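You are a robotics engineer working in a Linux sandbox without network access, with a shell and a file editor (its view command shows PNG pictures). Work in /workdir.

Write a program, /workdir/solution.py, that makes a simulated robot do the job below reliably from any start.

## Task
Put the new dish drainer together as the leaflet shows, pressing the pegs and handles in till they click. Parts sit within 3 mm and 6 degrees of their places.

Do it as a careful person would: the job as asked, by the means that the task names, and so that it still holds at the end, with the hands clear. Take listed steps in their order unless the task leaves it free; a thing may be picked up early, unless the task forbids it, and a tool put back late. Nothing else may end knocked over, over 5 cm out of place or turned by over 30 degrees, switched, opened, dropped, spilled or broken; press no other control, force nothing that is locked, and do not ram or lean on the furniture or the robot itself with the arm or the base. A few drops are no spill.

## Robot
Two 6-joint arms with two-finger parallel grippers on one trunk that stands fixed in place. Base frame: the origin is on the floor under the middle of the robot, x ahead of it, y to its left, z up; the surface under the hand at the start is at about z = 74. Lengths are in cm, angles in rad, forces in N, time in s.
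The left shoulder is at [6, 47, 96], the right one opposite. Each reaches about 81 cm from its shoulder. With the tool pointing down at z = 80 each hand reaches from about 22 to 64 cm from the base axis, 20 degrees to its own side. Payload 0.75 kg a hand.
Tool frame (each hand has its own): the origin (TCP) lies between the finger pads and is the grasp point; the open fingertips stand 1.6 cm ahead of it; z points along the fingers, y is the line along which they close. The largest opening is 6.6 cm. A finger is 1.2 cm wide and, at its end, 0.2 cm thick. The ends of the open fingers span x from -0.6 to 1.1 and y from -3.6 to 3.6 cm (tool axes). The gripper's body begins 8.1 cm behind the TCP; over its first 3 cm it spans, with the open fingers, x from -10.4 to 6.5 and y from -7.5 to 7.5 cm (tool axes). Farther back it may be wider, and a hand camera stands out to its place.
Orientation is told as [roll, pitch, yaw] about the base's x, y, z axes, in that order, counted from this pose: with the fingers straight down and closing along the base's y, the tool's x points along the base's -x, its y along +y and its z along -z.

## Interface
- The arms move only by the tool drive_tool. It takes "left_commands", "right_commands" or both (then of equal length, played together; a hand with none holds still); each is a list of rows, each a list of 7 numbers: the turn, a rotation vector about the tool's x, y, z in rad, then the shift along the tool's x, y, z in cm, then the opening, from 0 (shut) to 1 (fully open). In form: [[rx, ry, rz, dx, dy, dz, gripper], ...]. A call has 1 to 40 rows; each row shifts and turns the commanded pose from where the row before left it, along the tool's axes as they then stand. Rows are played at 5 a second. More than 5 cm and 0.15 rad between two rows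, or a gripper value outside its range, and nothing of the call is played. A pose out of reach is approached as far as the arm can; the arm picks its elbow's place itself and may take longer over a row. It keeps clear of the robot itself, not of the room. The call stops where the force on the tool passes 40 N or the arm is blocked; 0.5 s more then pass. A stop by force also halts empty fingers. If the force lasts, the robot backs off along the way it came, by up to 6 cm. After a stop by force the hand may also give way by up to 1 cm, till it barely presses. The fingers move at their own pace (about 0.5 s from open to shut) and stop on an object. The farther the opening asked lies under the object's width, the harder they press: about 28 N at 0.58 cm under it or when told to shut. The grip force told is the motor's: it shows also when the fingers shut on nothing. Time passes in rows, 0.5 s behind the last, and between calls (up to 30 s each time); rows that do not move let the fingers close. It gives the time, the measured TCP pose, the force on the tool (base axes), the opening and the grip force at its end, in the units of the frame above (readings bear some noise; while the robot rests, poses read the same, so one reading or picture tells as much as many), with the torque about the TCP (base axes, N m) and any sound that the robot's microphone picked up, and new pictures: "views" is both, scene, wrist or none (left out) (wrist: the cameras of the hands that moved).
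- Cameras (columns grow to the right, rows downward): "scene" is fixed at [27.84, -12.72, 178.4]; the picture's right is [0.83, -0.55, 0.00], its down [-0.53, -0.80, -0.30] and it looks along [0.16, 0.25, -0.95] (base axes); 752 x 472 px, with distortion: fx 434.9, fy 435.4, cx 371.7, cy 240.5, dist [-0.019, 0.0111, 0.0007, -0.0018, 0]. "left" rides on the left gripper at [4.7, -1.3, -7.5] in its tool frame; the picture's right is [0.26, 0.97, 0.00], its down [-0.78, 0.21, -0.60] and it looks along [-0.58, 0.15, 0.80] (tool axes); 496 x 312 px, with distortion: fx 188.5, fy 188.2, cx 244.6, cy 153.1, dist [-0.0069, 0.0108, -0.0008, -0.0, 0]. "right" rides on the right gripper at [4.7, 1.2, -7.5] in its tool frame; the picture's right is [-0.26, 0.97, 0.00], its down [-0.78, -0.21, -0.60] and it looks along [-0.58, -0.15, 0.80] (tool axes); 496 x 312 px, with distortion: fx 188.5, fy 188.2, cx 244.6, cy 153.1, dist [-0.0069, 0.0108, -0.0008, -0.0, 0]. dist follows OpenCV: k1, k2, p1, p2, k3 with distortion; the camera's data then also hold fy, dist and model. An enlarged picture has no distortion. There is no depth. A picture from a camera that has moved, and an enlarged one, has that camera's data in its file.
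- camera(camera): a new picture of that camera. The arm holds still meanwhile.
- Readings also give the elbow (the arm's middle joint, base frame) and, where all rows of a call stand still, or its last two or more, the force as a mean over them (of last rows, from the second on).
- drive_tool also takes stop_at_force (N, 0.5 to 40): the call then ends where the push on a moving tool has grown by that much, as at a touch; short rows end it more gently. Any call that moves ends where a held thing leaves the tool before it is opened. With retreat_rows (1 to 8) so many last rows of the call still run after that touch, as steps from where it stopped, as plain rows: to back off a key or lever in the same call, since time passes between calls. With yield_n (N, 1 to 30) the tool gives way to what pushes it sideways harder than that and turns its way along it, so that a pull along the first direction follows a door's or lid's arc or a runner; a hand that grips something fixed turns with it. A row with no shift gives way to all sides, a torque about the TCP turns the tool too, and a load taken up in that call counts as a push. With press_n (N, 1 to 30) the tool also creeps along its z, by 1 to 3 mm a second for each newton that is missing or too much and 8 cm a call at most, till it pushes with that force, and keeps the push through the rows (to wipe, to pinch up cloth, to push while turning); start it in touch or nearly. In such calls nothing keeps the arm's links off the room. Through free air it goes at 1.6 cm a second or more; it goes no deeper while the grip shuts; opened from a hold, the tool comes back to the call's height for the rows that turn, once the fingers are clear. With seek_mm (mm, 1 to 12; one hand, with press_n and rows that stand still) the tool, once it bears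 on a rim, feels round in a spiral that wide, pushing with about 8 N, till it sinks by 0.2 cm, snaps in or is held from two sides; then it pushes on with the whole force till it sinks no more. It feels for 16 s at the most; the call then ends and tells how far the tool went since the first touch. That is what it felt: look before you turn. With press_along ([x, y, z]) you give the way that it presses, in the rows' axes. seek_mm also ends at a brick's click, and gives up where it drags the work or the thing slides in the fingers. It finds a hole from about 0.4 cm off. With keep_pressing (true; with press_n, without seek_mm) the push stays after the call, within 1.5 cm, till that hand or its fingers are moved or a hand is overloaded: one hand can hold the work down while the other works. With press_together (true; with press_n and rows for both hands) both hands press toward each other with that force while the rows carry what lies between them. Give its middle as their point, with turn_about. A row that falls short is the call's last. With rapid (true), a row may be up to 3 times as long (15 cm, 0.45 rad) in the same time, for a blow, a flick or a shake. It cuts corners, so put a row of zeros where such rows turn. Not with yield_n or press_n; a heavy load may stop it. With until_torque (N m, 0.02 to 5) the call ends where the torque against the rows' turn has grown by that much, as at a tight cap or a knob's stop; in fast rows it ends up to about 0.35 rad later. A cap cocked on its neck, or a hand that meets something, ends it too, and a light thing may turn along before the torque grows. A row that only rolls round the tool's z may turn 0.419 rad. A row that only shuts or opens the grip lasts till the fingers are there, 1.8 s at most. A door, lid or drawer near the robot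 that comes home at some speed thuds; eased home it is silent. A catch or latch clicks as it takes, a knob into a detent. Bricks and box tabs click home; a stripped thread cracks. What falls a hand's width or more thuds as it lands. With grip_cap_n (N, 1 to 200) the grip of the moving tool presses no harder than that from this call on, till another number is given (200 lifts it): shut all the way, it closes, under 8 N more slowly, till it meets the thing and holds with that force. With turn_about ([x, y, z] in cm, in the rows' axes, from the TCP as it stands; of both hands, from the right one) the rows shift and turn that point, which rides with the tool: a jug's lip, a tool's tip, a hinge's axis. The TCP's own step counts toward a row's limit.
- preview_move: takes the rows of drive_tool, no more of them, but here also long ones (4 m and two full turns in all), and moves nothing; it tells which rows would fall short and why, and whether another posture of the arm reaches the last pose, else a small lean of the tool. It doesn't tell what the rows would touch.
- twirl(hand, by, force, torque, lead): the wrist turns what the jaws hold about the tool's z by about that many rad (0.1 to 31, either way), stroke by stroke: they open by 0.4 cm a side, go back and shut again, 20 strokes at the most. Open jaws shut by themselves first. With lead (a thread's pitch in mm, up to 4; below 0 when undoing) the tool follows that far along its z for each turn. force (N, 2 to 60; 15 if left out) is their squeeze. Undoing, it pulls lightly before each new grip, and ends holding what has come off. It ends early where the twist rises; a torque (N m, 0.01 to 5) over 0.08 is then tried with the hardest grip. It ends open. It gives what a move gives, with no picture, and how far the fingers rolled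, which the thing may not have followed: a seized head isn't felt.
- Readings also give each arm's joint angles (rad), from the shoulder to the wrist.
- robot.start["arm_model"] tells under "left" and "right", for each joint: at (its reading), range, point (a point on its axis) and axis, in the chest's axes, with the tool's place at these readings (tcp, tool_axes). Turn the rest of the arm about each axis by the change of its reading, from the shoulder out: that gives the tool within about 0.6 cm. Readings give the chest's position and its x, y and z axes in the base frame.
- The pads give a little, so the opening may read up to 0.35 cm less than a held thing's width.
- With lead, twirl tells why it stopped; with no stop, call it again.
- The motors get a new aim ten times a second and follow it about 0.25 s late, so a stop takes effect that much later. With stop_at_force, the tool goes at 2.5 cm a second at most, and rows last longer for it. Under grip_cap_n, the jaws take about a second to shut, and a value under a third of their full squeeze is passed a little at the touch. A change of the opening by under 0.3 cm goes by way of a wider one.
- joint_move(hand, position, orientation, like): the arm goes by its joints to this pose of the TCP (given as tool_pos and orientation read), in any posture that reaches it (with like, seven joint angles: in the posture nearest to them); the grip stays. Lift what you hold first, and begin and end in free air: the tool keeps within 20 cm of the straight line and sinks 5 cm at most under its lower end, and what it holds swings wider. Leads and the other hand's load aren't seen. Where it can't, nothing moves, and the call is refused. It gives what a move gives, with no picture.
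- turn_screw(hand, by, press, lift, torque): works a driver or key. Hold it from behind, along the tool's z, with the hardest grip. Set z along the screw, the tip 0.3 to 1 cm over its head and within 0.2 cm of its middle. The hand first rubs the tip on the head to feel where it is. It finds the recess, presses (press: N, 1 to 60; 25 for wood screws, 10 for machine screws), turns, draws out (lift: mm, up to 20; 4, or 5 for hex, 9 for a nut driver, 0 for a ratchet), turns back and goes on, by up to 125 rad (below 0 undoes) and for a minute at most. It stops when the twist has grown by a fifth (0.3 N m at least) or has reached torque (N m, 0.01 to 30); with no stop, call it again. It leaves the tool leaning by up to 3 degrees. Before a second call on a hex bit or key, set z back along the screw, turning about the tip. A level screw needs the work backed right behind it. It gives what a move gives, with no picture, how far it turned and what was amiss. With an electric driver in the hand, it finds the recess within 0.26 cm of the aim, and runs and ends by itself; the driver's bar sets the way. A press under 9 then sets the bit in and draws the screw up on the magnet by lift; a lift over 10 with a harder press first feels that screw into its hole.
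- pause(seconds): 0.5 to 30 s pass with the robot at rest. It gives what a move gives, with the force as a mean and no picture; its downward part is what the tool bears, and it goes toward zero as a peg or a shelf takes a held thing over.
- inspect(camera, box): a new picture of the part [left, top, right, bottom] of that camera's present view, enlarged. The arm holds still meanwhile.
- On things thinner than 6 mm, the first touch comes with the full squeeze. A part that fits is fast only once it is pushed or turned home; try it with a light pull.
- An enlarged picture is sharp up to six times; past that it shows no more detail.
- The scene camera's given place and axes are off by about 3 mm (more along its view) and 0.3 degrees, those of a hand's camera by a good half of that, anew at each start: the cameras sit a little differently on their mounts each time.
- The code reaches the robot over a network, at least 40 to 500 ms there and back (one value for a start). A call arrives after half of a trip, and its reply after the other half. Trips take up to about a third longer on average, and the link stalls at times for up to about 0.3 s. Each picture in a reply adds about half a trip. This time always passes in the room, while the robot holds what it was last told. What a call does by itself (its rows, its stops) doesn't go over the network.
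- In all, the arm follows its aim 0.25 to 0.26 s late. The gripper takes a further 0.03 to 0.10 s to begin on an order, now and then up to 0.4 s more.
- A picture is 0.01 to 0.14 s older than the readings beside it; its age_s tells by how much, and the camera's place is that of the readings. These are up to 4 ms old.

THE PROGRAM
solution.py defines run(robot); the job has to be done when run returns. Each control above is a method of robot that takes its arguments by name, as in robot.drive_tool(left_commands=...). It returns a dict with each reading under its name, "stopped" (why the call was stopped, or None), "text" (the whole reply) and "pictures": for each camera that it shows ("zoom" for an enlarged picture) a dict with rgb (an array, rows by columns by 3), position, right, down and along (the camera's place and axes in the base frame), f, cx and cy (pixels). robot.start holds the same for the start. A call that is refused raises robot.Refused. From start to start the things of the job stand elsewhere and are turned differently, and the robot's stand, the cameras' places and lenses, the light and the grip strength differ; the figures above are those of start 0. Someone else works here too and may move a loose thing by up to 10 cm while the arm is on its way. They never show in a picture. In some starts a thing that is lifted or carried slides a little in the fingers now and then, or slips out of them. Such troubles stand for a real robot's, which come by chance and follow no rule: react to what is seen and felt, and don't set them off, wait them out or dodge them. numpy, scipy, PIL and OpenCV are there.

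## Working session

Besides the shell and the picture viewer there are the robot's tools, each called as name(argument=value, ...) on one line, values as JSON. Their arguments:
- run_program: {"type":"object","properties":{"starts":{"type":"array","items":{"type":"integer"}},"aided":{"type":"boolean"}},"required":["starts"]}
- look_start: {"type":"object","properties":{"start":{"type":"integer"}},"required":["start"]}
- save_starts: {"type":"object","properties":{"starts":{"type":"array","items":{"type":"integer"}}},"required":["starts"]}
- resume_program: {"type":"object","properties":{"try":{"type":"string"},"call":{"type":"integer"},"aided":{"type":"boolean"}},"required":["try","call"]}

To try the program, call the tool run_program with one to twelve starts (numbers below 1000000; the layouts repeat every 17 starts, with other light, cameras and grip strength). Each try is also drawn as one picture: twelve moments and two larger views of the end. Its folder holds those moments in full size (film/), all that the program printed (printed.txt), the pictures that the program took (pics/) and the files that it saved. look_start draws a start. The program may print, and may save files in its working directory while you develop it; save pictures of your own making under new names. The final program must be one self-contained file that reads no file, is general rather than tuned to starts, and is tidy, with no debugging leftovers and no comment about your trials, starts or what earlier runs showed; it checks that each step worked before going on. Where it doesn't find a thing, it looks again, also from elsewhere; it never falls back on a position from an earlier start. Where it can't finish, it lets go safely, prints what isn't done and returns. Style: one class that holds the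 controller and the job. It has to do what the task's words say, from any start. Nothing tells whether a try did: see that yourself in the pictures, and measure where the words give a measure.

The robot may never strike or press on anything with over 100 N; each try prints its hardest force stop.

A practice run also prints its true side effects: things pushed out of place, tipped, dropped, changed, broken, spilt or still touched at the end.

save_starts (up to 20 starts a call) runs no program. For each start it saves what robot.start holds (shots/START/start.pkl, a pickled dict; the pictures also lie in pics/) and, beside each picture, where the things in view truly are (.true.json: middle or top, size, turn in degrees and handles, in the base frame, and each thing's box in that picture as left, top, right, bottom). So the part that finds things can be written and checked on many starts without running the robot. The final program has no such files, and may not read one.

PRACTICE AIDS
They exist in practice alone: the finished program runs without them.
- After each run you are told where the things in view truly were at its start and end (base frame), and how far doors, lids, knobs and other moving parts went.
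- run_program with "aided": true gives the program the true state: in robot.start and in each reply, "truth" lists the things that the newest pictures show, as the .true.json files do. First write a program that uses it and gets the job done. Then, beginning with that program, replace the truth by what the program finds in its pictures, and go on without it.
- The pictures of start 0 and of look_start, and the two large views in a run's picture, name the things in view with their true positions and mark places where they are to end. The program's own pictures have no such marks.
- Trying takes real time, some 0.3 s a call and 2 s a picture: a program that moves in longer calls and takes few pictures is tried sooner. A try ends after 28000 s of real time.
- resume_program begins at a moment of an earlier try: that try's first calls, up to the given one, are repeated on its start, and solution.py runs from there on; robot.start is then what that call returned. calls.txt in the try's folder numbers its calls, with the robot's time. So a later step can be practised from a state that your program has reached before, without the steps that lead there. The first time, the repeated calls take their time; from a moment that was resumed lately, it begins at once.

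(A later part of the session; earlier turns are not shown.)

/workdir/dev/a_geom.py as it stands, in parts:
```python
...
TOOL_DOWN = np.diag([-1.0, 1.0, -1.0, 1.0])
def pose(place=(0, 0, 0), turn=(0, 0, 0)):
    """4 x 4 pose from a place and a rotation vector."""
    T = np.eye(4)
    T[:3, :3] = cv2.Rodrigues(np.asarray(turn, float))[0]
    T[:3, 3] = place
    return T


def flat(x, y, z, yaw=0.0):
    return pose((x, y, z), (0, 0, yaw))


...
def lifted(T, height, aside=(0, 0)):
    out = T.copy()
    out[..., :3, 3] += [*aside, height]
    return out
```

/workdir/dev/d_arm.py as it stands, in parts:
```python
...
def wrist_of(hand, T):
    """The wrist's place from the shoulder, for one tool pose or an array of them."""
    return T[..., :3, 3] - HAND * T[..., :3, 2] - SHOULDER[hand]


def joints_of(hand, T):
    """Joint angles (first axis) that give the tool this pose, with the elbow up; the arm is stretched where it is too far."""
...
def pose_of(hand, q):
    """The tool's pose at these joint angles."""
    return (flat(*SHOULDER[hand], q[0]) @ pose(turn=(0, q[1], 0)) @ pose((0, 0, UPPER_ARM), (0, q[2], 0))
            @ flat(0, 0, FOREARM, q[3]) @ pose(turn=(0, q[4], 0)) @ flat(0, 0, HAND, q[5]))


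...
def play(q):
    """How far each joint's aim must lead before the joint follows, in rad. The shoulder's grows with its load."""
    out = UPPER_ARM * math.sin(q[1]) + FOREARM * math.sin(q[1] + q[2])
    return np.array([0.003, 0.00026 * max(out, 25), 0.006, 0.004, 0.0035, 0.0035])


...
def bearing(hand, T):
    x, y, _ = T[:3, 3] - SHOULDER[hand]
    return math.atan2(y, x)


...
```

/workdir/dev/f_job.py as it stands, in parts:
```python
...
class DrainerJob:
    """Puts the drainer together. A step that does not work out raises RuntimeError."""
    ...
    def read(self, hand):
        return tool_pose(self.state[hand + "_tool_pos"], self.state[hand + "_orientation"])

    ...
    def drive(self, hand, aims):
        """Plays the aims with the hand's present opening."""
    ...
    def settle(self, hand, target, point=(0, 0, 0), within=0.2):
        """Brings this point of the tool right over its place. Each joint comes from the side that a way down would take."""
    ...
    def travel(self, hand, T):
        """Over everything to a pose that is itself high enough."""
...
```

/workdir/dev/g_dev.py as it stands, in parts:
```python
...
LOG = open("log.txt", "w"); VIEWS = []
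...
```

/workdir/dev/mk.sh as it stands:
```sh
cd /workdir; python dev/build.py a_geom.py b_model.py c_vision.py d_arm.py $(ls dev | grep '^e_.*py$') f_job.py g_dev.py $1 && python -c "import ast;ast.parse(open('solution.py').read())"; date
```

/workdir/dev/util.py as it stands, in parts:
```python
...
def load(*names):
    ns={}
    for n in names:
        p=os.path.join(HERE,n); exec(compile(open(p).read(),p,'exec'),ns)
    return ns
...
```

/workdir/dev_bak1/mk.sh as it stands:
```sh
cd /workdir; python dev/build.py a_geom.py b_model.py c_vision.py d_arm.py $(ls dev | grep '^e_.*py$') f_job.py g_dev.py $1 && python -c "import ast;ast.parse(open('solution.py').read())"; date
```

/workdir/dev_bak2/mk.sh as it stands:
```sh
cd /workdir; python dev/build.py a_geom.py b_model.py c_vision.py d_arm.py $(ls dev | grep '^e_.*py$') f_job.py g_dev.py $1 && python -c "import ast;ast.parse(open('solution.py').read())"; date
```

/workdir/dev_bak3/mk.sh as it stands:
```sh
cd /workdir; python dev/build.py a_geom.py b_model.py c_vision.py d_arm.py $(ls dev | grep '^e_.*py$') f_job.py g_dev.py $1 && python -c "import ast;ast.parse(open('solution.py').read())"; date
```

View /workdir/a.png

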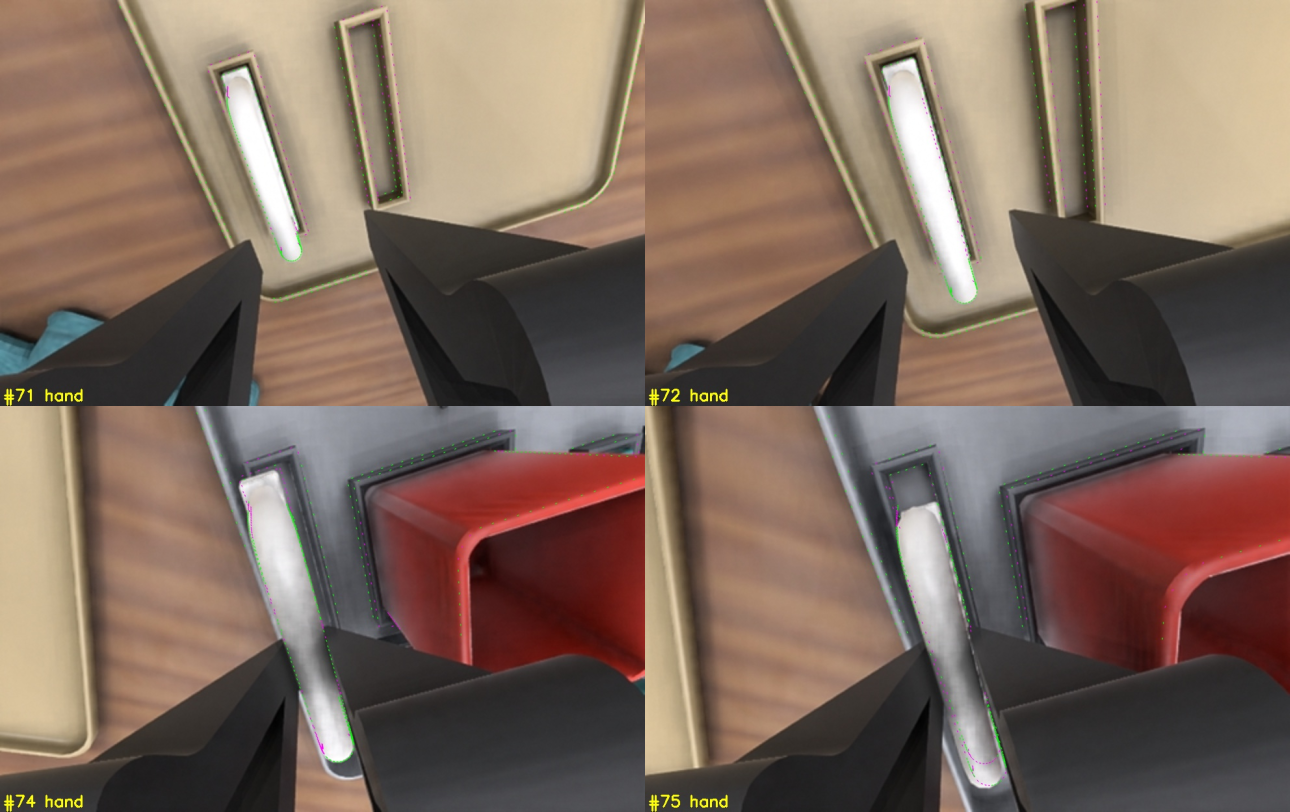

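```bash
cd /workdir; python -c "
import cv2,numpy as np
ims=[]
for n,(x,y) in ((72,(330,30)),(73,(300,40)),(74,(320,50)),(75,(330,60))):
    im=cv2.imread('runs/017_start37/v%03d.jpg'%n); ims.append(cv2.resize(im[y:y+200,x:x+160],None,fx=2.2,fy=2.2,interpolation=cv2.INTER_CUBIC))
cv2.imwrite('a.png',np.hstack(ims))"
```

```text
(no output)
```

View /workdir/a.png

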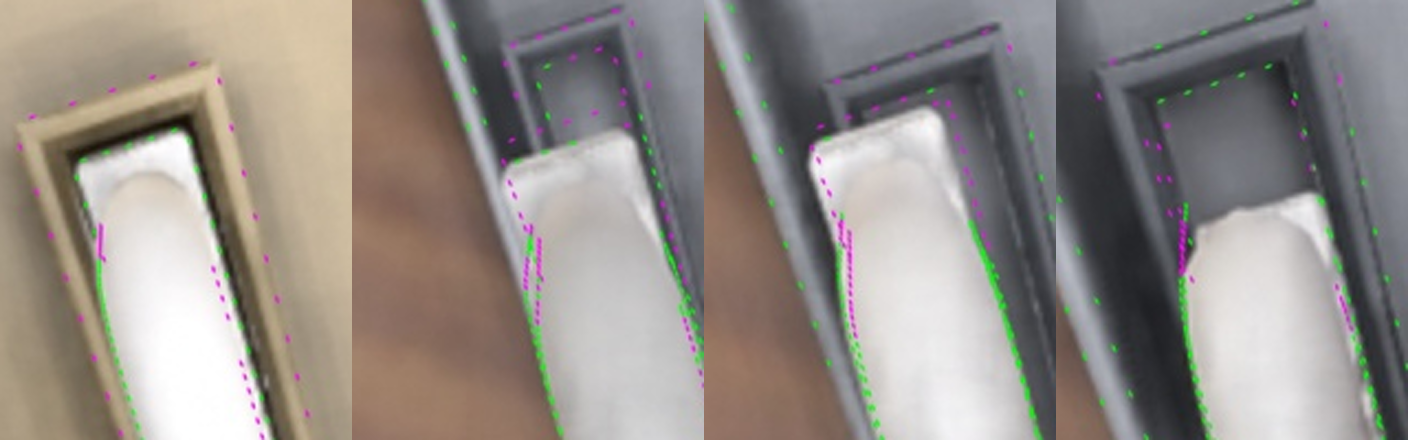

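```bash
cd /workdir; cat dev/x5.py; head -40 runs/021_start37/log.txt | cut -c1-200
```

```text
def run(robot):
    job = DrainerJob(robot); np.set_printoptions(precision=2, suppress=True)
    out = []
    for hand in ('right', 'left'):
        s = 1 if hand == 'left' else -1; arm = job.arms[hand]
        for x, y, lean in [(36, 30, 0), (42, 15, 0), (48, 8, 0.1), (52, 2, 0.36)]:
            b = bearing(hand, pose((x, s * y, 0)))
            T = flat(x, s * y, 90, b) @ pose(turn=(0, -lean, 0)) @ TOOL_DOWN
            job.travel(hand, T)
            q = joints_of(hand, T); p = play(q); res = []
            for sign in (1, -1, 1):
                job.drive(hand, [pose_of(hand, q - arm.sag - sign * p * k) for k in (3, 3, 3, 2.2, 1.5, 0.8, 0.3, 0, 0, 0)])
                res.append(joints_of(hand, job.read(hand)) - q)
            h = (res[1] - (res[0] + res[2]) / 2) / 2
            line_ = '%s %d play/model %s' % (hand[0], np.linalg.norm(wrist_of(hand, T)), h / p)
            for swing in (1.1, 2.5):
                job.go(hand, lifted(T, 8), lifted(T, 1.3), pace=1.5, learn=0.5)
                for n, gain in enumerate((0.8, 0.5, 0.4, 0.3)):
                    aims, goal = job.track(hand, [T], 1.2)
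                    lead = play(goal) * np.where(joints_of(hand, lifted(pose_of(hand, goal), -1)) - goal > -0.0008, 1, -1)
                    seq = [-1.1] * 3 + [1] * 3 + [0] if swing < 2 else [-2.5, -2.5, -2.5, 0, 0.6, 1, 1, 1, 0]
                    job.drive(hand, aims[:-1] + [pose_of(hand, goal - arm.sag + k * lead) for k in seq])
                    arm.sag += (gain if swing < 2 else 0.9) * np.clip(joints_of(hand, job.read(hand)) - goal, -0.02, 0.02)
                    miss = job.tool(hand)[:3, 3] - T[:3, 3]
                    if math.hypot(*miss[:2]) < 0.12 and abs(miss[2]) < 0.3: break
                job.go(hand, lifted(T, -0.95), pace=0.3)
                m2 = (job.tool(hand)[:3, 3] - lifted(T, -0.95)[:3, 3]) @ flat(0, 0, 0, b)[:3, :3]
                line_ += ' | n%d %s' % (n + 1, m2); out.append((swing, n + 1, miss, m2, h / p))
            print(line_, file=LOG, flush=True)
    pickle.dump(out, open('play.pkl', 'wb'))
r 37 play/model [0.57 1.27 1.09 0.22 0.62 1.5 ] | n4 [ 0.12 -0.15  0.01] | n1 [ 0.1  -0.09  0.05]
r 50 play/model [ 0.32  0.96  1.34  0.2   0.48 -0.01] | n1 [-0.08 -0.06 -0.22] | n1 [ 0.01 -0.02  0.08]
r 57 play/model [0.6  1.04 0.14 0.65 0.21 0.37] | n1 [ 0.12 -0.02  0.15] | n4 [-0.17 -0.06 -0.38]
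r 58 play/model [ 0.33  0.69  0.69  0.65 -0.41 -0.04] | n4 [ 0.05 -0.25 -0.05] | n1 [-0.08 -0.09 -0.73]
l 37 play/model [0.58 1.02 0.57 0.91 1.76 0.53] | n1 [ 0.03 -0.15 -0.01] | n1 [ 0.01 -0.19  0.04]
l 50 play/model [ 0.62  0.96  0.59  0.41  1.13 -0.04] | n4 [ 0.16 -0.    0.06] | n3 [ 0.03 -0.04  0.13]
l 57 play/model [0.97 0.92 0.4  0.68 0.11 0.81] | n2 [ 0.24 -0.07  0.58] | n4 [-0.09 -0.05  0.04]
l 58 play/model [ 0.72  1.28 -0.18  0.09  0.65  1.03] | n4 [ 0.01 -0.11 -0.03] | n1 [ 0.04 -0.01 -0.13]
```

```bash
cd /workdir; cat > dev/x6.py <<'EOF'

def run(robot):
    job = DrainerJob(robot); np.set_printoptions(precision=1, suppress=True)
    hand = 'right'; s = -1; arm = job.arms[hand]; out = []
    for x, y, lean in [(42, 15, 0), (50, 4, 0.3)]:
        b = bearing(hand, pose((x, s * y, 0)))
        T = flat(x, s * y, 92, b) @ pose(turn=(0, -lean, 0)) @ TOOL_DOWN
        job.travel(hand, T)
        job.settle(hand, T)
        q0 = joints_of(hand, T); side = np.sign(joints_of(hand, lifted(T, -1)) - q0)
        for step, rows, n in ((0.08, 1, 24), (0.25, 2, 10)):
            job.settle(hand, T)
            print('pose', x, y, 'step', step, 'dq per cm', 1000 * (joints_of(hand, lifted(T, -1)) - q0), 'play', 1000 * play(q0), file=LOG)
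            for k in range(1, n + 1):
                goal = joints_of(hand, lifted(T, -step * k))
                job.drive(hand, [pose_of(hand, goal - arm.sag + play(goal) * side * [0, 1, 1, 0, 1, 0])] * rows)
                q = joints_of(hand, job.read(hand))
                print(k, 1000 * (q - q0)[[1, 2, 4]], 1000 * (q - goal), 10 * (job.read(hand)[:3, 3] - lifted(T, -step * k)[:3, 3]) @ flat(0, 0, 0, b)[:3, :3], file=LOG, flush=True)
EOF
sh dev/mk.sh x6.py
```

```text
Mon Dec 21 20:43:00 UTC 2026
```

run_program(starts=[37], aided=true)

```text
start 37: the program ran to its end; ended at 98 s after 80 calls; force stops 0; side effects: none; picture: runs/022_start37/film.png
truly, at the start (base frame, cm): drainer base middle [47.3, -3.9, 75.2], turned -89.0 degrees; tall plate hoop middle [54.5, 33.9, 79.1], turned -90.0 degrees; tall plate hoop middle [40.5, 26.9, 79.1], turned -90.0 degrees; tall plate hoop middle [54.5, 19.9, 79.1], turned -90.0 degrees; low plate hoop middle [40.5, 33.9, 77.7], turned -90.0 degrees; low plate hoop middle [54.5, 26.9, 77.7], turned -90.0 degrees; low plate hoop middle [40.5, 19.9, 77.7], turned -90.0 degrees; cutlery cup middle [54.6, -31.5, 79.1], turned -89.0 degrees; cutlery cup middle [30.3, -12.7, 78.7], turned -110.0 degrees; tumbler peg middle [34.6, -31.0, 79.1], turned 91.0 degrees; tumbler peg middle [34.7, -36.0, 79.1], turned 91.0 degrees; tumbler peg middle [34.9, -41.0, 79.1], turned 91.0 degrees; tumbler peg middle [35.0, -46.0, 79.1], turned 91.0 degrees; drainer handle middle [51.3, -40.1, 77.6], turned -89.0 degrees; drainer handle middle [51.5, -46.1, 77.6], turned -89.0 degrees; peg packing tray middle [45.3, -38.3, 74.8], turned -89.0 degrees
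truly, at the end (base frame, cm): drainer base middle [47.3, -3.9, 75.2], turned -89.0 degrees; tall plate hoop middle [54.5, 33.9, 79.1], turned -90.0 degrees; tall plate hoop middle [40.5, 26.9, 79.1], turned -90.0 degrees; tall plate hoop middle [54.5, 19.9, 79.1], turned -90.0 degrees; low plate hoop middle [40.5, 33.9, 77.7], turned -90.0 degrees; low plate hoop middle [54.5, 26.9, 77.7], turned -90.0 degrees; low plate hoop middle [40.5, 19.9, 77.7], turned -90.0 degrees; cutlery cup middle [54.6, -31.5, 79.1], turned -89.0 degrees; cutlery cup middle [30.3, -12.7, 78.7], turned -110.0 degrees; tumbler peg middle [34.6, -31.0, 79.1], turned 91.0 degrees; tumbler peg middle [34.7, -36.0, 79.1], turned 91.0 degrees; drainer handle middle [51.3, -40.1, 77.6], turned -89.0 degrees; drainer handle middle [51.5, -46.1, 77.6], turned -89.0 degrees; drainer leaflet middle [76.8, -0.5, 87.3], turned -99.0 degrees; hoop packing tray middle [47.5, 26.9, 74.8], turned -90.0 degrees; peg packing tray middle [45.3, -38.3, 74.8], turned -89.0 degrees
```

```bash
cd /workdir; grep -v settle runs/022_start37/log.txt | sed 's/  */ /g'
```

```text
pose 42 15 step 0.08 dq per cm [ 0. 9.8 18.4 0. -28.1 0. ] play [ 3. 12.5 6. 4. 3.5 3.5]
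1 [ 2.4 5.3 -7.7] [-1.9 1.7 3.8 2.1 -5.5 0.2] [-0. -0.5 -1.9]
2 [ 2.4 6.4 -12.8] [-1.8 0.9 3.4 2.1 -8.3 0.3] [ 0.7 -0.5 -1.4]
3 [ 4.1 5.2 -9.3] [-1.8 1.9 0.7 2.1 -2.6 0.3] [ 0.2 -0.5 -1.1]
4 [ 4.2 5.4 -9.6] [-1.8 1.2 -0.6 2.1 -0.6 0.3] [ 0.2 -0.5 -0.4]
5 [ 7.7 5.6 -9.2] [-1.9 3.9 -1.9 2.1 2.1 0.2] [-0. -0.5 -1.3]
6 [ 7.5 6.8 -12.3] [-1.8 3. -2.2 2.1 1.2 0.2] [ 0.2 -0.5 -0.8]
7 [ 8.6 5.4 -16. ] [-2.1 3.2 -5. 2.1 -0.2 -0.1] [ 1.3 -0.6 -0.1]
8 [ 9.9 7.4 -17.3] [-1.7 3.7 -4.5 2.1 0.8 0.3] [ 0.9 -0.4 -0.5]
9 [ 9.8 8.6 -20.4] [-1.7 2.8 -4.7 2.1 -0.1 0.4] [ 1.2 -0.4 0. ]
10 [ 11.5 7.8 -19.3] [-1.9 3.8 -7. 2.1 3.2 0.2] [ 1.2 -0.5 0.2]
11 [ 12.7 7.5 -20.2] [-2. 4.2 -8.8 2.1 4.6 0.1] [ 1.4 -0.6 0.5]
12 [ 14.5 8.3 -22.8] [-1.8 5.2 -9.4 2.1 4.2 0.2] [ 1.6 -0.5 0.2]
13 [ 14.4 10.2 -26.6] [-1.6 4.2 -8.8 2.1 2.6 0.4] [ 1.8 -0.4 0.5]
14 [ 15.6 11. -26.6] [-1.7 4.6 -9.5 2.1 4.9 0.4] [ 1.5 -0.4 0.5]
15 [ 15.7 16. -31.8] [-1.7 3.9 -5.8 2.1 1.9 0.3] [ 1.1 -0.4 -0.2]
16 [ 16.7 16.1 -32.8] [-1.7 4.1 -7.2 2.1 3.1 0.3] [ 1.2 -0.4 0.1]
17 [ 16.4 17.3 -33.7] [-1.7 2.9 -7.4 2.1 4.4 0.3] [ 1.1 -0.4 0.7]
18 [ 17. 20.4 -39.5] [-1.5 2.7 -5.6 2.1 0.9 0.5] [ 1.3 -0.3 0.3]
19 [ 16.9 21.8 -40.6] [-1.6 1.7 -5.6 2.1 2. 0.4] [ 1.2 -0.4 0.8]
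20 [ 18.4 21.7 -43.1] [-1.5 2.3 -7.1 2.1 1.7 0.5] [ 1.6 -0.3 0.9]
21 [ 22.2 22.9 -43.1] [-1.6 5.3 -7.2 2.1 3.9 -0.6] [ 1. -0.4 -0.5]
22 [ 21.7 27.3 -49. ] [-1.4 3.9 -4.1 2.1 0.2 -0.5] [ 0.9 -0.3 -0.7]
23 [ 22.8 26.2 -46.9] [-1.5 4.1 -6.6 2.1 4.5 -0.5] [ 0.8 -0.3 -0.1]
24 [ 23.6 28.9 -50.5] [-1.8 4.1 -5.2 2.1 3.1 -0.8] [ 0.7 -0.5 -0.5]
pose 42 15 step 0.25 dq per cm [ 0. 9.8 18.4 0. -28.1 0. ] play [ 3. 12.5 6. 4. 3.5 3.5]
1 [ 2.4 0.8 -7.2] [ 0.1 0.1 -4. -0. -0.1 2.8] [1.1 0.1 1.1]
2 [ 4.9 3. -11.8] [ 0.3 0.1 -6.4 -0. 2.3 3. ] [1.3 0.1 1.8]
3 [ 6.1 11.6 -19.7] [ 0.3 -1.1 -2.3 -0. 1.4 1. ] [0.4 0.2 1.2]
4 [ 11.6 12.6 -24.1] [ 0.2 1.8 -5.8 0. 4. 0.9] [0.8 0.1 0.8]
5 [ 13.5 16.2 -33.7] [ 0.2 1.2 -6.6 -0. 1.3 0.8] [1.6 0.1 1.3]
6 [ 15.9 19.5 -39.4] [ 0.3 1. -7.6 -0. 2.6 3. ] [1.6 0.2 1.7]
7 [ 22. 23.3 -45.3] [ 0. 4.3 -8. 0. 3.7 2.7] [1.3 0. 0.2]
8 [ 23. 27.8 -52.9] [ 0.3 2.6 -7.6 -0. 3. 3. ] [1.5 0.2 0.9]
9 [ 22.9 32.9 -58.8] [ 0.3 -0.2 -6.6 -0. 3.9 2.9] [1.2 0.1 2. ]
10 [ 28.6 35.5 -64.1] [ 0.1 2.6 -8. 0. 5.4 2.8] [1.1 0.1 1. ]
pose 50 4 step 0.08 dq per cm [ 0. 3.7 26.6 0. -30.2 0. ] play [ 3. 14.5 6. 4. 3.5 3.5]
1 [ 5.9 -0. -3.9] [-1.1 5.7 -2.2 1.6 -1.4 -5.5] [ 0.5 -0.3 -2.6]
2 [ 6.7 -0.1 -3.6] [-1.9 6.3 -4.5 1.9 1.3 -6.4] [ 0.4 -0.8 -2.3]
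3 [ 7.5 0.7 -3.2] [-2.1 6.8 -5.9 2.2 4.1 -7.6] [ 0.2 -0.8 -2.3]
4 [11.8 -2.2 -2.5] [ -2.8 10.8 -11. 2.4 7.3 -8.4] [ 0.4 -1.3 -3.1]
5 [10.9 0.1 -6. ] [ -2.9 9.6 -10.8 2.5 6.2 -8.5] [ 0.7 -1.3 -2.4]
6 [11.2 0.5 -8.8] [ -2.9 9.7 -12.6 2.5 5.9 -8.6] [ 1.1 -1.3 -1.8]
7 [ 9.4 6.7 -15.1] [-2.7 7.5 -8.6 2.5 2. -8.3] [ 1.1 -1.2 -1.7]
8 [ 9.5 7.5 -16. ] [-2.7 7.3 -9.9 2.5 3.5 -8.3] [ 1.1 -1.2 -1.2]
9 [ 12.5 2.8 -15.3] [ -2.9 10. -16.6 2.5 6.6 -8.6] [ 1.8 -1.3 -0.6]
10 [ 13.5 3.8 -16.3] [ -2.8 10.6 -17.7 2.5 8. -8.4] [ 1.7 -1.3 -0.7]
11 [ 15.5 3.2 -18.7] [ -2.4 12.3 -20.3 2.4 8. -8. ] [ 2.2 -1. -0.8]
12 [ 15.5 7.3 -21.8] [ -2.9 12. -18.2 2.5 7.2 -8.6] [ 1.9 -1.3 -1.3]
13 [ 22.2 4.3 -19.5] [ -2.3 18.4 -23.2 2. 11.9 -6.8] [ 1.8 -1. -3.7]
14 [ 21.3 11.8 -28.1] [ -2.7 17.1 -17.8 2.1 5.7 -7.3] [ 1.9 -1.3 -4.5]
15 [ 21.2 13.7 -29.9] [ -3. 16.6 -17.9 2.2 6.3 -7.7] [ 1.8 -1.5 -4.2]
16 [ 20.9 14.9 -30.8] [ -2.9 15.9 -18.6 2.2 7.7 -7.5] [ 1.7 -1.4 -3.6]
17 [ 22.3 16.7 -33.9] [ -2.7 16.9 -18.8 2.1 6.9 -7.3] [ 1.9 -1.3 -4.1]
18 [ 22.4 17.4 -34.8] [ -2.7 16.7 -20. 2.1 8.4 -7.3] [ 1.9 -1.3 -3.6]
19 [ 22.5 17.8 -35.4] [ -3.4 16.4 -21.5 4.5 10.1 -8.9] [ 1.9 -1.3 -3. ]
20 [ 20.7 25. -42.7] [ -3.6 14.1 -16.2 4.9 5.1 -10.2] [ 1.8 -1.3 -3.2]
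21 [ 21.9 23.4 -42.3] [ -3.7 14.9 -19.7 5. 7.8 -10.4] [ 2. -1.4 -2.6]
22 [ 21.6 25.4 -46. ] [ -3.3 14.2 -19.6 3.4 6.5 -8.4] [ 2.3 -1.4 -2.1]
23 [ 21. 27.5 -47.5] [ -3.3 13.1 -19.3 3.4 7.2 -8.4] [ 2.1 -1.4 -1.6]
24 [ 23.1 24.1 -47.2] [ -3.3 14.7 -24.5 3.4 9.8 -8.4] [ 2.7 -1.4 -0.9]
pose 50 4 step 0.25 dq per cm [ 0. 3.7 26.6 0. -30.2 0. ] play [ 3. 14.5 6. 4. 3.5 3.5]
1 [ 2.9 6.1 -13. ] [-3. 2.1 -0.8 -1.9 -5.3 -3.2] [ 1.1 -2.2 -0.7]
2 [ 3.7 12.3 -23. ] [-3.2 2. -1.3 -1.8 -7.7 -3.4] [ 1.7 -2.3 -0.3]
3 [ 3.2 17. -29.1] [-3.1 0.5 -3.2 -1.9 -6.3 -3.3] [ 1.9 -2.2 1.2]
4 [ 4.6 28.9 -38.5] [-2.7 0.9 2.4 -3.1 -8.3 -2.5] [ 1. -2.3 -0.9]
5 [ 5.4 31.5 -43.9] [-2.7 0.5 -1.2 -3.1 -6.3 -2.4] [ 1.4 -2.2 0.5]
6 [ 7.3 36.2 -50.6] [-2.7 1.3 -2.6 -3.1 -5.7 -2.4] [ 1.6 -2.2 0.5]
7 [ 8.6 38.3 -55.9] [-2.3 1.2 -6.5 -3.2 -3.8 -2. ] [ 2.1 -2. 1.8]
8 [ 12.7 41.3 -61. ] [-2.4 3.9 -9.2 -3.2 -1.7 -2.1] [ 2.1 -2.1 1. ]
9 [ 14.7 45. -66.7] [ -2.2 4.4 -11.1 -3.3 -0.3 -1.8] [ 2.3 -2. 1.3]
10 [ 14.4 62.1 -82.5] [-2.3 2.5 0.6 -2.2 -9.1 -2.3] [ 1.4 -1.8 -1.2]
```

```bash
cd /workdir; python - <<'EOF'
import pickle,numpy as np,glob
np.set_printoptions(precision=4,suppress=True,linewidth=200)
f=sorted(glob.glob('shots/*/start.pkl'))[0]
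s=pickle.load(open(f,'rb'))
for k,v in s.items():
    if k in('pictures','text','truth'): continue
    if k=='arm_model': print(v['right'])
    else: print(k,repr(v)[:200])
EOF
tail -5 runs/022_start37/calls.txt | cut -c1-300
```

```text
stopped None
time 0.0
left_tool_pos [36.32, 30.69, 103.61]
left_orientation [0.009, 0.011, -0.002]
left_force [0.0, 0.3, 0.3]
left_wrist_torque [0.03, -0.01, 0.01]
left_opening 6.61
left_grip_force 0.0
left_joint angles [0.496, -0.037, 0.0, 1.696, -0.003, 1.497, 0.494]
left_elbow [10.19, 44.9, 126.29]
right_tool_pos [35.0, -3.57, 98.75]
right_orientation [-0.014, 0.009, 0.007]
right_force [-0.5, 0.3, -0.2]
right_wrist_torque [-0.01, 0.04, 0.02]
right_opening 6.58
right_grip_force 0.0
right_joint angles [0.981, 0.637, 0.0, 0.862, 0.0, 1.658, 0.974]
right_elbow [18.55, -27.96, 116.78]
chest position [-0.01, 0.03, 95.99]
chest axes [[1.0, 0.0004, 0.0], [-0.0004, 1.0, 0.0], [0.0, 0.0, 1.0]]
{'at': [0.9814, 0.63635, 0.0, 0.86289, 0.00052, 1.65894, 0.9732], 'range': [[-3.05433, 3.05433], [-1.81514, 1.22173], [0.0, 0.0], [0.03491, 3.10669], [-3.05433, 3.05433], [-1.8326, 2.19911], [-3.05433, 3.05433]], 'point': [[6.0, -47.0, -4.81], [6.0, -47.0, 0.0], [6.0, -47.0, 0.0], [18.57, -28.2, 20.59], [29.66, -11.62, 22.02], [35.21, -3.33, 22.74], [35.11, -3.47, 12.27]], 'axis': [[0.0, 0.0, 1.0], [-0.8313, 0.5559, 0.0], [0.0, 0.0, 0.0], [-0.8313, 0.5559, 0.0], [0.5545, 0.8291, 0.0716], [-0.8313, 0.5559, 0.0005], [-0.0096, -0.0134, -0.9999]], 'slides': [False, False, False, False, False, False, False], 'tcp': [35.02, -3.59, 2.77], 'tool_axes': [[-0.9999, -0.0074, 0.0089], [-0.0075, 0.9999, -0.0133], [-0.0088, -0.0134, -0.9999]]}
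76 93.6 s drive_tool
77 94.8 s drive_tool
78 95.9 s drive_tool
79 97.0 s drive_tool
80 98.2 s drive_tool
```

```bash
cd /workdir; cat > dev/x6.py <<'EOF'

def run(robot):
    job = DrainerJob(robot); np.set_printoptions(precision=0, suppress=True)
    hand = 'right'; s = -1; arm = job.arms[hand]; out = []
    J = lambda: np.delete(job.state[hand + '_joint angles'], 2)
    for x, y, lean in [(50, 4, 0.3), (42, 15, 0)]:
        b = bearing(hand, pose((x, s * y, 0)))
        T = flat(x, s * y, 92, b) @ pose(turn=(0, -lean, 0)) @ TOOL_DOWN
        job.travel(hand, T)
        job.settle(hand, T)
        q0 = joints_of(hand, T); side = np.sign(joints_of(hand, lifted(T, -1)) - q0)
        for step, rows, n in ((0.08, 1, 24), (0.3, 2, 10)):
            job.settle(hand, T)
            print('pose', x, y, 'step', step, 'offset', 1000 * (J() - joints_of(hand, job.read(hand))), file=LOG)
            j0 = J(); a0 = joints_of(hand, arm.aim); r0 = joints_of(hand, job.read(hand))
            for k in range(1, n + 1):
                goal = joints_of(hand, lifted(T, -step * k))
                job.drive(hand, [pose_of(hand, goal - arm.sag + play(goal) * side * [0, 1, 1, 0, 1, 0])] * rows)
                q = joints_of(hand, job.read(hand))
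                print(k, 'aim', 1000 * (joints_of(hand, arm.aim) - a0)[[1, 2, 4]], 'joint', 1000 * (J() - j0)[[1, 2, 4]], 'ik', 1000 * (q - r0)[[1, 2, 4]], job.state[hand + '_force'], file=LOG, flush=True)
EOF
sh dev/mk.sh x6.py
```

```text
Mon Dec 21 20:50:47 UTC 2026
```

run_program(starts=[37], aided=true)

```text
start 37: the program ran to its end; ended at 100 s after 81 calls; force stops 0; side effects: none; picture: runs/023_start37/film.png
truly, at the start (base frame, cm): drainer base middle [47.3, -3.9, 75.2], turned -89.0 degrees; tall plate hoop middle [54.5, 33.9, 79.1], turned -90.0 degrees; tall plate hoop middle [40.5, 26.9, 79.1], turned -90.0 degrees; tall plate hoop middle [54.5, 19.9, 79.1], turned -90.0 degrees; low plate hoop middle [40.5, 33.9, 77.7], turned -90.0 degrees; low plate hoop middle [54.5, 26.9, 77.7], turned -90.0 degrees; low plate hoop middle [40.5, 19.9, 77.7], turned -90.0 degrees; cutlery cup middle [54.6, -31.5, 79.1], turned -89.0 degrees; cutlery cup middle [30.3, -12.7, 78.7], turned -110.0 degrees; tumbler peg middle [34.6, -31.0, 79.1], turned 91.0 degrees; tumbler peg middle [34.7, -36.0, 79.1], turned 91.0 degrees; tumbler peg middle [34.9, -41.0, 79.1], turned 91.0 degrees; tumbler peg middle [35.0, -46.0, 79.1], turned 91.0 degrees; drainer handle middle [51.3, -40.1, 77.6], turned -89.0 degrees; drainer handle middle [51.5, -46.1, 77.6], turned -89.0 degrees; peg packing tray middle [45.3, -38.3, 74.8], turned -89.0 degrees
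truly, at the end (base frame, cm): drainer base middle [47.3, -3.9, 75.2], turned -89.0 degrees; tall plate hoop middle [54.5, 33.9, 79.1], turned -90.0 degrees; tall plate hoop middle [40.5, 26.9, 79.1], turned -90.0 degrees; tall plate hoop middle [54.5, 19.9, 79.1], turned -90.0 degrees; low plate hoop middle [40.5, 33.9, 77.7], turned -90.0 degrees; low plate hoop middle [54.5, 26.9, 77.7], turned -90.0 degrees; low plate hoop middle [40.5, 19.9, 77.7], turned -90.0 degrees; cutlery cup middle [54.6, -31.5, 79.1], turned -89.0 degrees; cutlery cup middle [30.3, -12.7, 78.7], turned -110.0 degrees; tumbler peg middle [34.6, -31.0, 79.1], turned 91.0 degrees; tumbler peg middle [34.7, -36.0, 79.1], turned 91.0 degrees; tumbler peg middle [34.9, -41.0, 79.1], turned 91.0 degrees; drainer handle middle [51.3, -40.1, 77.6], turned -89.0 degrees; drainer handle middle [51.5, -46.1, 77.6], turned -89.0 degrees; peg packing tray middle [45.3, -38.3, 74.8], turned -89.0 degrees; drainer leaflet middle [76.8, -0.5, 87.3], turned -99.0 degrees
```

```bash
cd /workdir; grep -v settle runs/023_start37/log.txt | sed 's/  */ /g; s/\. / /g; s/\.\]/]/g'
```

```text
pose 50 4 step 0.08 offset [ -0 -195 192 0 2 -1]
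1 aim [ 14 12 -10] joint [ 0 16 -25] ik [ 2 12 -21] [1.8, 2.7, 2.0]
2 aim [ 14 15 -13] joint [ 0 16 -25] ik [ 1 13 -22] [-0.4, -0.2, -0.1]
3 aim [ 15 17 -15] joint [ 4 18 -25] ik [ 3 14 -24] [-1.6, -1.4, 2.3]
4 aim [ 15 19 -18] joint [ 4 18 -26] ik [ 3 16 -26] [-1.7, -1.5, 0.5]
5 aim [ 15 21 -20] joint [ 5 18 -26] ik [ 5 16 -27] [-1.5, -3.0, 0.8]
6 aim [ 15 23 -23] joint [ 7 18 -28] ik [ 7 15 -28] [-3.3, -3.8, 1.4]
7 aim [ 16 25 -25] joint [ 7 18 -30] ik [ 8 14 -29] [-0.7, -1.9, 0.9]
8 aim [ 16 27 -27] joint [ 9 18 -32] ik [ 10 15 -31] [-1.3, -2.2, 1.3]
9 aim [ 16 29 -30] joint [ 11 18 -32] ik [ 11 17 -34] [-2.1, -1.5, 1.0]
10 aim [ 17 32 -32] joint [ 11 18 -35] ik [ 11 16 -34] [-1.2, -0.8, 0.6]
11 aim [ 17 34 -35] joint [ 11 21 -40] ik [ 11 19 -40] [0.9, 1.2, 1.8]
12 aim [ 17 36 -37] joint [ 12 23 -42] ik [ 12 20 -41] [1.3, 1.5, 1.0]
13 aim [ 18 38 -39] joint [ 12 23 -44] ik [ 11 24 -46] [1.4, 1.3, 1.3]
14 aim [ 18 40 -42] joint [ 12 23 -44] ik [ 12 22 -43] [-0.4, -0.5, 1.4]
15 aim [ 18 42 -44] joint [ 12 27 -49] ik [ 13 24 -48] [1.5, 0.9, 1.3]
16 aim [ 19 44 -46] joint [ 12 32 -51] ik [ 13 29 -51] [2.4, 1.7, 1.5]
17 aim [ 19 46 -49] joint [ 12 32 -54] ik [ 13 29 -53] [1.5, 1.3, 2.0]
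18 aim [ 20 47 -51] joint [ 14 32 -54] ik [ 14 28 -52] [-1.3, -1.4, 1.2]
19 aim [ 20 49 -53] joint [ 14 32 -58] ik [ 15 29 -56] [1.0, 0.4, 2.1]
20 aim [ 20 51 -56] joint [ 14 37 -61] ik [ 13 38 -62] [1.6, 1.5, 1.5]
21 aim [ 21 53 -58] joint [ 14 46 -65] ik [ 14 44 -65] [2.5, 3.1, 1.2]
22 aim [ 21 55 -60] joint [ 14 47 -68] ik [ 14 47 -68] [2.6, 2.5, 1.2]
23 aim [ 22 57 -63] joint [ 14 47 -68] ik [ 15 46 -67] [-2.0, -2.8, 0.7]
24 aim [ 22 59 -65] joint [ 16 47 -68] ik [ 15 46 -69] [-2.1, -1.3, 1.1]
pose 50 4 step 0.3 offset [ 0 -192 193 -0 4 -1]
1 aim [ 13 17 -13] joint [ 8 -2 -7] ik [ 9 1 -6] [-7.3, -7.1, -0.3]
2 aim [ 14 25 -23] joint [ 10 -2 -10] ik [13 -2 -9] [-3.3, -2.7, 0.5]
3 aim [ 15 33 -32] joint [ 12 1 -22] ik [ 11 5 -23] [0.9, 1.3, 1.8]
4 aim [ 16 40 -40] joint [ 17 5 -29] ik [ 17 7 -29] [-1.5, -0.9, 1.4]
5 aim [ 18 47 -49] joint [ 17 19 -41] ik [ 20 17 -38] [2.9, 1.2, 1.6]
6 aim [ 20 54 -58] joint [ 19 22 -48] ik [ 19 24 -48] [1.1, 1.6, 2.5]
7 aim [ 21 61 -66] joint [ 19 24 -55] ik [ 23 22 -50] [1.3, 1.8, 2.1]
8 aim [ 23 68 -75] joint [ 21 38 -66] ik [ 21 38 -64] [1.0, 0.9, 2.1]
9 aim [ 25 74 -83] joint [ 21 50 -76] ik [ 21 51 -76] [2.3, 2.0, 1.2]
10 aim [ 27 81 -92] joint [ 21 54 -83] ik [ 22 54 -82] [0.6, 0.6, 1.6]
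pose 42 15 step 0.08 offset [ 1 -194 192 -0 3 0]
1 aim [14 7 -3] joint [ 4 0 -5] ik [ 4 -2 -3] [-0.6, -0.8, 1.5]
2 aim [15 9 -5] joint [ 6 2 -5] ik [ 7 -3 -2] [-0.1, 0.7, 1.3]
3 aim [16 10 -8] joint [ 7 2 -5] ik [ 9 -1 -4] [-0.9, -1.8, 1.3]
4 aim [ 16 12 -10] joint [ 9 2 -5] ik [ 9 -1 -4] [0.5, -0.4, 1.8]
5 aim [ 17 13 -12] joint [ 9 2 -10] ik [10 -2 -6] [0.6, 0.3, 1.6]
6 aim [ 18 15 -14] joint [ 9 2 -10] ik [ 9 1 -8] [1.1, 0.2, 1.6]
7 aim [ 19 16 -17] joint [ 9 5 -15] ik [ 10 3 -12] [1.2, 0.5, 2.8]
8 aim [ 20 17 -19] joint [ 13 5 -15] ik [ 13 5 -14] [-0.8, -0.7, 1.6]
9 aim [ 20 19 -21] joint [ 14 7 -19] ik [ 14 4 -16] [-0.5, -0.9, 2.4]
10 aim [ 21 20 -23] joint [ 16 7 -21] ik [ 18 2 -16] [0.0, -0.6, 2.4]
11 aim [ 22 22 -26] joint [ 16 9 -22] ik [ 18 5 -19] [1.7, 1.1, 2.4]
12 aim [ 23 23 -28] joint [ 16 11 -22] ik [ 18 6 -20] [1.8, 1.1, 1.9]
13 aim [ 24 25 -30] joint [ 16 14 -28] ik [ 18 11 -24] [2.0, 0.8, 2.5]
14 aim [ 24 26 -32] joint [ 16 18 -31] ik [ 18 15 -29] [0.8, 0.6, 2.2]
15 aim [ 25 27 -34] joint [ 16 21 -35] ik [ 18 18 -33] [1.5, 1.9, 2.0]
16 aim [ 26 29 -37] joint [ 18 23 -36] ik [ 18 19 -33] [-0.7, -0.2, 0.9]
17 aim [ 27 30 -39] joint [ 18 23 -38] ik [ 18 20 -36] [0.4, -0.3, 2.0]
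18 aim [ 28 32 -41] joint [ 18 23 -38] ik [ 18 21 -37] [-0.1, -0.8, 1.7]
19 aim [ 29 33 -43] joint [ 21 23 -42] ik [ 22 20 -39] [0.4, 0.9, 2.5]
20 aim [ 29 34 -46] joint [ 21 23 -42] ik [ 21 21 -40] [-0.7, 0.7, 1.2]
21 aim [ 30 36 -48] joint [ 23 25 -45] ik [ 24 21 -43] [1.0, 0.3, 1.8]
22 aim [ 31 37 -50] joint [ 23 25 -47] ik [ 24 23 -47] [1.3, 1.6, 2.6]
23 aim [ 32 38 -52] joint [ 25 26 -50] ik [ 24 26 -50] [0.6, 1.5, 2.3]
24 aim [ 33 40 -54] joint [ 25 28 -52] ik [ 26 25 -48] [0.8, -0.1, 1.1]
pose 42 15 step 0.3 offset [ -1 -196 197 0 1 -1]
1 aim [ 16 11 -12] joint [ 5 0 -10] ik [ 4 1 -10] [-1.4, -0.8, 0.2]
2 aim [ 18 17 -20] joint [ 8 0 -14] ik [ 8 -0 -11] [0.5, 0.1, 1.4]
3 aim [ 21 22 -28] joint [ 10 7 -22] ik [ 9 8 -22] [0.8, 1.9, 1.8]
4 aim [ 25 27 -37] joint [ 15 9 -28] ik [ 15 9 -27] [0.8, -1.0, 1.6]
5 aim [ 28 32 -45] joint [ 19 14 -38] ik [ 18 15 -38] [0.7, 1.0, 2.4]
6 aim [ 31 37 -53] joint [ 21 18 -45] ik [ 20 18 -43] [0.5, 1.0, 1.8]
7 aim [ 34 42 -62] joint [ 26 23 -54] ik [ 24 25 -54] [0.2, 1.8, 1.3]
8 aim [ 38 47 -70] joint [ 31 25 -59] ik [ 29 27 -60] [-0.2, 1.0, 1.3]
9 aim [ 41 52 -78] joint [ 31 37 -73] ik [ 30 39 -73] [-0.1, 1.0, 1.7]
10 aim [ 45 57 -86] joint [ 35 41 -80] ik [ 34 41 -79] [1.3, 2.0, 1.9]
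```

```bash
cd /workdir; cat > dev/x6.py <<'EOF'

def run(robot):
    job = DrainerJob(robot); np.set_printoptions(precision=0, suppress=True)
    out = []
    for hand in ('right', 'left'):
        s = 1 if hand == 'left' else -1; arm = job.arms[hand]
        for x, y, lean in [(34, 32, 0), (42, 15, 0), (48, 8, 0.15), (50, 4, 0.36)]:
            b = bearing(hand, pose((x, s * y, 0)))
            T = flat(x, s * y, 91, b) @ pose(turn=(0, -lean, 0)) @ TOOL_DOWN
            job.travel(hand, T)
            q = joints_of(hand, T); way = np.array([1, 1, -1, 1, 1, 1]); res = {1: [], -1: []}
            for sign in (1, -1):
                job.drive(hand, [pose_of(hand, q - sign * way * 0.001 * k) for k in (30, 60, 60, 52, 44, 36, 28, 20, 20)])
                for k in (10, 0, -10, -20):
                    job.drive(hand, [pose_of(hand, q - sign * way * 0.001 * j) for j in (k + 5, k, k)])
                    res[sign].append((joints_of(hand, job.read(hand)) - joints_of(hand, arm.aim)) * 1000)
            a, c = np.array(res[1]), np.array(res[-1])
            h = (c.mean(0) - a.mean(0)) / 2 * way
            print(hand[0], '%.0f' % np.linalg.norm(wrist_of(hand, T)), 'model', 1000 * play(q), 'play', h, 'sd', (a.std(0) + c.std(0)) / 2, 'mid', (a.mean(0) + c.mean(0)) / 2, file=LOG, flush=True)
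            out.append((hand, q, a, c))
    pickle.dump(out, open('play.pkl', 'wb'))
EOF
sh dev/mk.sh x6.py
```

```text
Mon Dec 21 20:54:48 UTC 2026
```

run_program(starts=[37,48,50], aided=true)

```text
start 37: the program ran to its end; ended at 160 s after 90 calls; force stops 0; side effects: none; picture: runs/024_start37/film.png
truly, at the start (base frame, cm): drainer base middle [47.3, -3.9, 75.2], turned -89.0 degrees; tall plate hoop middle [54.5, 33.9, 79.1], turned -90.0 degrees; tall plate hoop middle [40.5, 26.9, 79.1], turned -90.0 degrees; tall plate hoop middle [54.5, 19.9, 79.1], turned -90.0 degrees; low plate hoop middle [40.5, 33.9, 77.7], turned -90.0 degrees; low plate hoop middle [54.5, 26.9, 77.7], turned -90.0 degrees; low plate hoop middle [40.5, 19.9, 77.7], turned -90.0 degrees; cutlery cup middle [54.6, -31.5, 79.1], turned -89.0 degrees; cutlery cup middle [30.3, -12.7, 78.7], turned -110.0 degrees; tumbler peg middle [34.6, -31.0, 79.1], turned 91.0 degrees; tumbler peg middle [34.7, -36.0, 79.1], turned 91.0 degrees; tumbler peg middle [34.9, -41.0, 79.1], turned 91.0 degrees; tumbler peg middle [35.0, -46.0, 79.1], turned 91.0 degrees; drainer handle middle [51.3, -40.1, 77.6], turned -89.0 degrees; drainer handle middle [51.5, -46.1, 77.6], turned -89.0 degrees; peg packing tray middle [45.3, -38.3, 74.8], turned -89.0 degrees
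truly, at the end (base frame, cm): drainer base middle [47.3, -3.9, 75.2], turned -89.0 degrees; tall plate hoop middle [54.5, 33.9, 79.1], turned -90.0 degrees; tall plate hoop middle [40.5, 26.9, 79.1], turned -90.0 degrees; tall plate hoop middle [54.5, 19.9, 79.1], turned -90.0 degrees; low plate hoop middle [40.5, 33.9, 77.7], turned -90.0 degrees; low plate hoop middle [54.5, 26.9, 77.7], turned -90.0 degrees; low plate hoop middle [40.5, 19.9, 77.7], turned -90.0 degrees; cutlery cup middle [54.6, -31.5, 79.1], turned -89.0 degrees; cutlery cup middle [30.3, -12.7, 78.7], turned -110.0 degrees; tumbler peg middle [34.6, -31.0, 79.1], turned 91.0 degrees; tumbler peg middle [34.7, -36.0, 79.1], turned 91.0 degrees; tumbler peg middle [34.9, -41.0, 79.1], turned 91.0 degrees; tumbler peg middle [35.0, -46.0, 79.1], turned 91.0 degrees; drainer handle middle [51.3, -40.1, 77.6], turned -89.0 degrees; drainer handle middle [51.5, -46.1, 77.6], turned -89.0 degrees; drainer leaflet middle [76.8, -0.5, 87.3], turned -99.0 degrees

start 48: the program ran to its end; ended at 146 s after 90 calls; force stops 0; side effects: none; picture: runs/024_start48/film.png
truly, at the start (base frame, cm): drainer base middle [47.7, 7.7, 75.2], turned -173.0 degrees; tall plate hoop middle [58.6, 41.6, 79.1], turned -93.0 degrees; tall plate hoop middle [44.3, 35.5, 79.1], turned -93.0 degrees; tall plate hoop middle [57.8, 27.7, 79.1], turned -93.0 degrees; low plate hoop middle [44.7, 42.4, 77.7], turned -93.0 degrees; low plate hoop middle [58.2, 34.7, 77.7], turned -93.0 degrees; low plate hoop middle [43.8, 28.5, 77.7], turned -93.0 degrees; cutlery cup middle [50.4, -25.6, 79.1], turned 10.0 degrees; cutlery cup middle [42.3, -10.6, 78.7], turned -14.0 degrees; tumbler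 peg middle [39.7, -21.5, 79.1], turned 92.0 degrees; tumbler peg middle [39.9, -26.5, 79.1], turned 92.0 degrees; tumbler peg middle [40.1, -31.5, 79.1], turned 92.0 degrees; tumbler peg middle [40.3, -36.5, 79.1], turned 92.0 degrees; drainer handle middle [56.5, -30.4, 77.6], turned -88.0 degrees; drainer handle middle [56.8, -36.4, 77.6], turned -88.0 degrees; peg packing tray middle [50.5, -28.6, 74.8], turned -88.0 degrees
truly, at the end (base frame, cm): drainer base middle [47.7, 7.7, 75.2], turned -173.0 degrees; tall plate hoop middle [58.6, 41.6, 79.1], turned -93.0 degrees; tall plate hoop middle [44.3, 35.5, 79.1], turned -93.0 degrees; tall plate hoop middle [57.8, 27.7, 79.1], turned -93.0 degrees; low plate hoop middle [44.7, 42.4, 77.7], turned -93.0 degrees; low plate hoop middle [58.2, 34.7, 77.7], turned -93.0 degrees; low plate hoop middle [43.8, 28.5, 77.7], turned -93.0 degrees; cutlery cup middle [50.4, -25.6, 79.1], turned 10.0 degrees; cutlery cup middle [42.3, -10.6, 78.7], turned -14.0 degrees; tumbler peg middle [39.7, -21.5, 79.1], turned 92.0 degrees; tumbler peg middle [39.9, -26.5, 79.1], turned 92.0 degrees; tumbler peg middle [40.1, -31.5, 79.1], turned 92.0 degrees; tumbler peg middle [40.3, -36.5, 79.1], turned 92.0 degrees; drainer handle middle [56.5, -30.4, 77.6], turned -88.0 degrees; drainer handle middle [56.8, -36.4, 77.6], turned -88.0 degrees; drainer leaflet middle [81.7, 10.8, 87.3], turned -100.0 degrees

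start 50: the program ran to its end; ended at 156 s after 90 calls; force stops 0; side effects: none; picture: runs/024_start50/film.png
truly, at the start (base frame, cm): drainer base middle [49.1, 11.0, 75.2], turned -87.0 degrees; tall plate hoop middle [52.5, 48.5, 79.1], turned -90.0 degrees; tall plate hoop middle [38.5, 41.5, 79.1], turned -90.0 degrees; tall plate hoop middle [52.5, 34.5, 79.1], turned -90.0 degrees; low plate hoop middle [38.5, 48.5, 77.7], turned -90.0 degrees; low plate hoop middle [52.5, 41.5, 77.7], turned -90.0 degrees; low plate hoop middle [38.5, 34.5, 77.7], turned -90.0 degrees; cutlery cup middle [55.0, -15.0, 79.1], turned -90.0 degrees; cutlery cup middle [34.4, -39.3, 78.7], turned 34.0 degrees; tumbler peg middle [35.0, -14.0, 79.1], turned 90.0 degrees; tumbler peg middle [35.0, -19.0, 79.1], turned 90.0 degrees; tumbler peg middle [35.0, -24.0, 79.1], turned 90.0 degrees; tumbler peg middle [35.0, -29.0, 79.1], turned 90.0 degrees; drainer handle middle [51.5, -23.5, 77.6], turned -90.0 degrees; drainer handle middle [51.5, -29.5, 77.6], turned -90.0 degrees; hoop packing tray middle [45.5, 41.5, 74.8], turned -90.0 degrees
truly, at the end (base frame, cm): drainer base middle [49.1, 11.0, 75.2], turned -87.0 degrees; tall plate hoop middle [52.5, 48.5, 79.1], turned -90.0 degrees; tall plate hoop middle [38.5, 41.5, 79.1], turned -90.0 degrees; tall plate hoop middle [52.5, 34.5, 79.1], turned -90.0 degrees; low plate hoop middle [38.5, 48.5, 77.7], turned -90.0 degrees; low plate hoop middle [52.5, 41.5, 77.7], turned -90.0 degrees; low plate hoop middle [38.5, 34.5, 77.7], turned -90.0 degrees; cutlery cup middle [55.0, -15.0, 79.1], turned -90.0 degrees; cutlery cup middle [34.4, -39.3, 78.7], turned 34.0 degrees; tumbler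 peg middle [35.0, -14.0, 79.1], turned 90.0 degrees; tumbler peg middle [35.0, -19.0, 79.1], turned 90.0 degrees; tumbler peg middle [35.0, -24.0, 79.1], turned 90.0 degrees; tumbler peg middle [35.0, -29.0, 79.1], turned 90.0 degrees; drainer handle middle [51.5, -23.5, 77.6], turned -90.0 degrees; drainer handle middle [51.5, -29.5, 77.6], turned -90.0 degrees; drainer leaflet middle [76.5, 3.0, 87.3], turned -92.0 degrees
```

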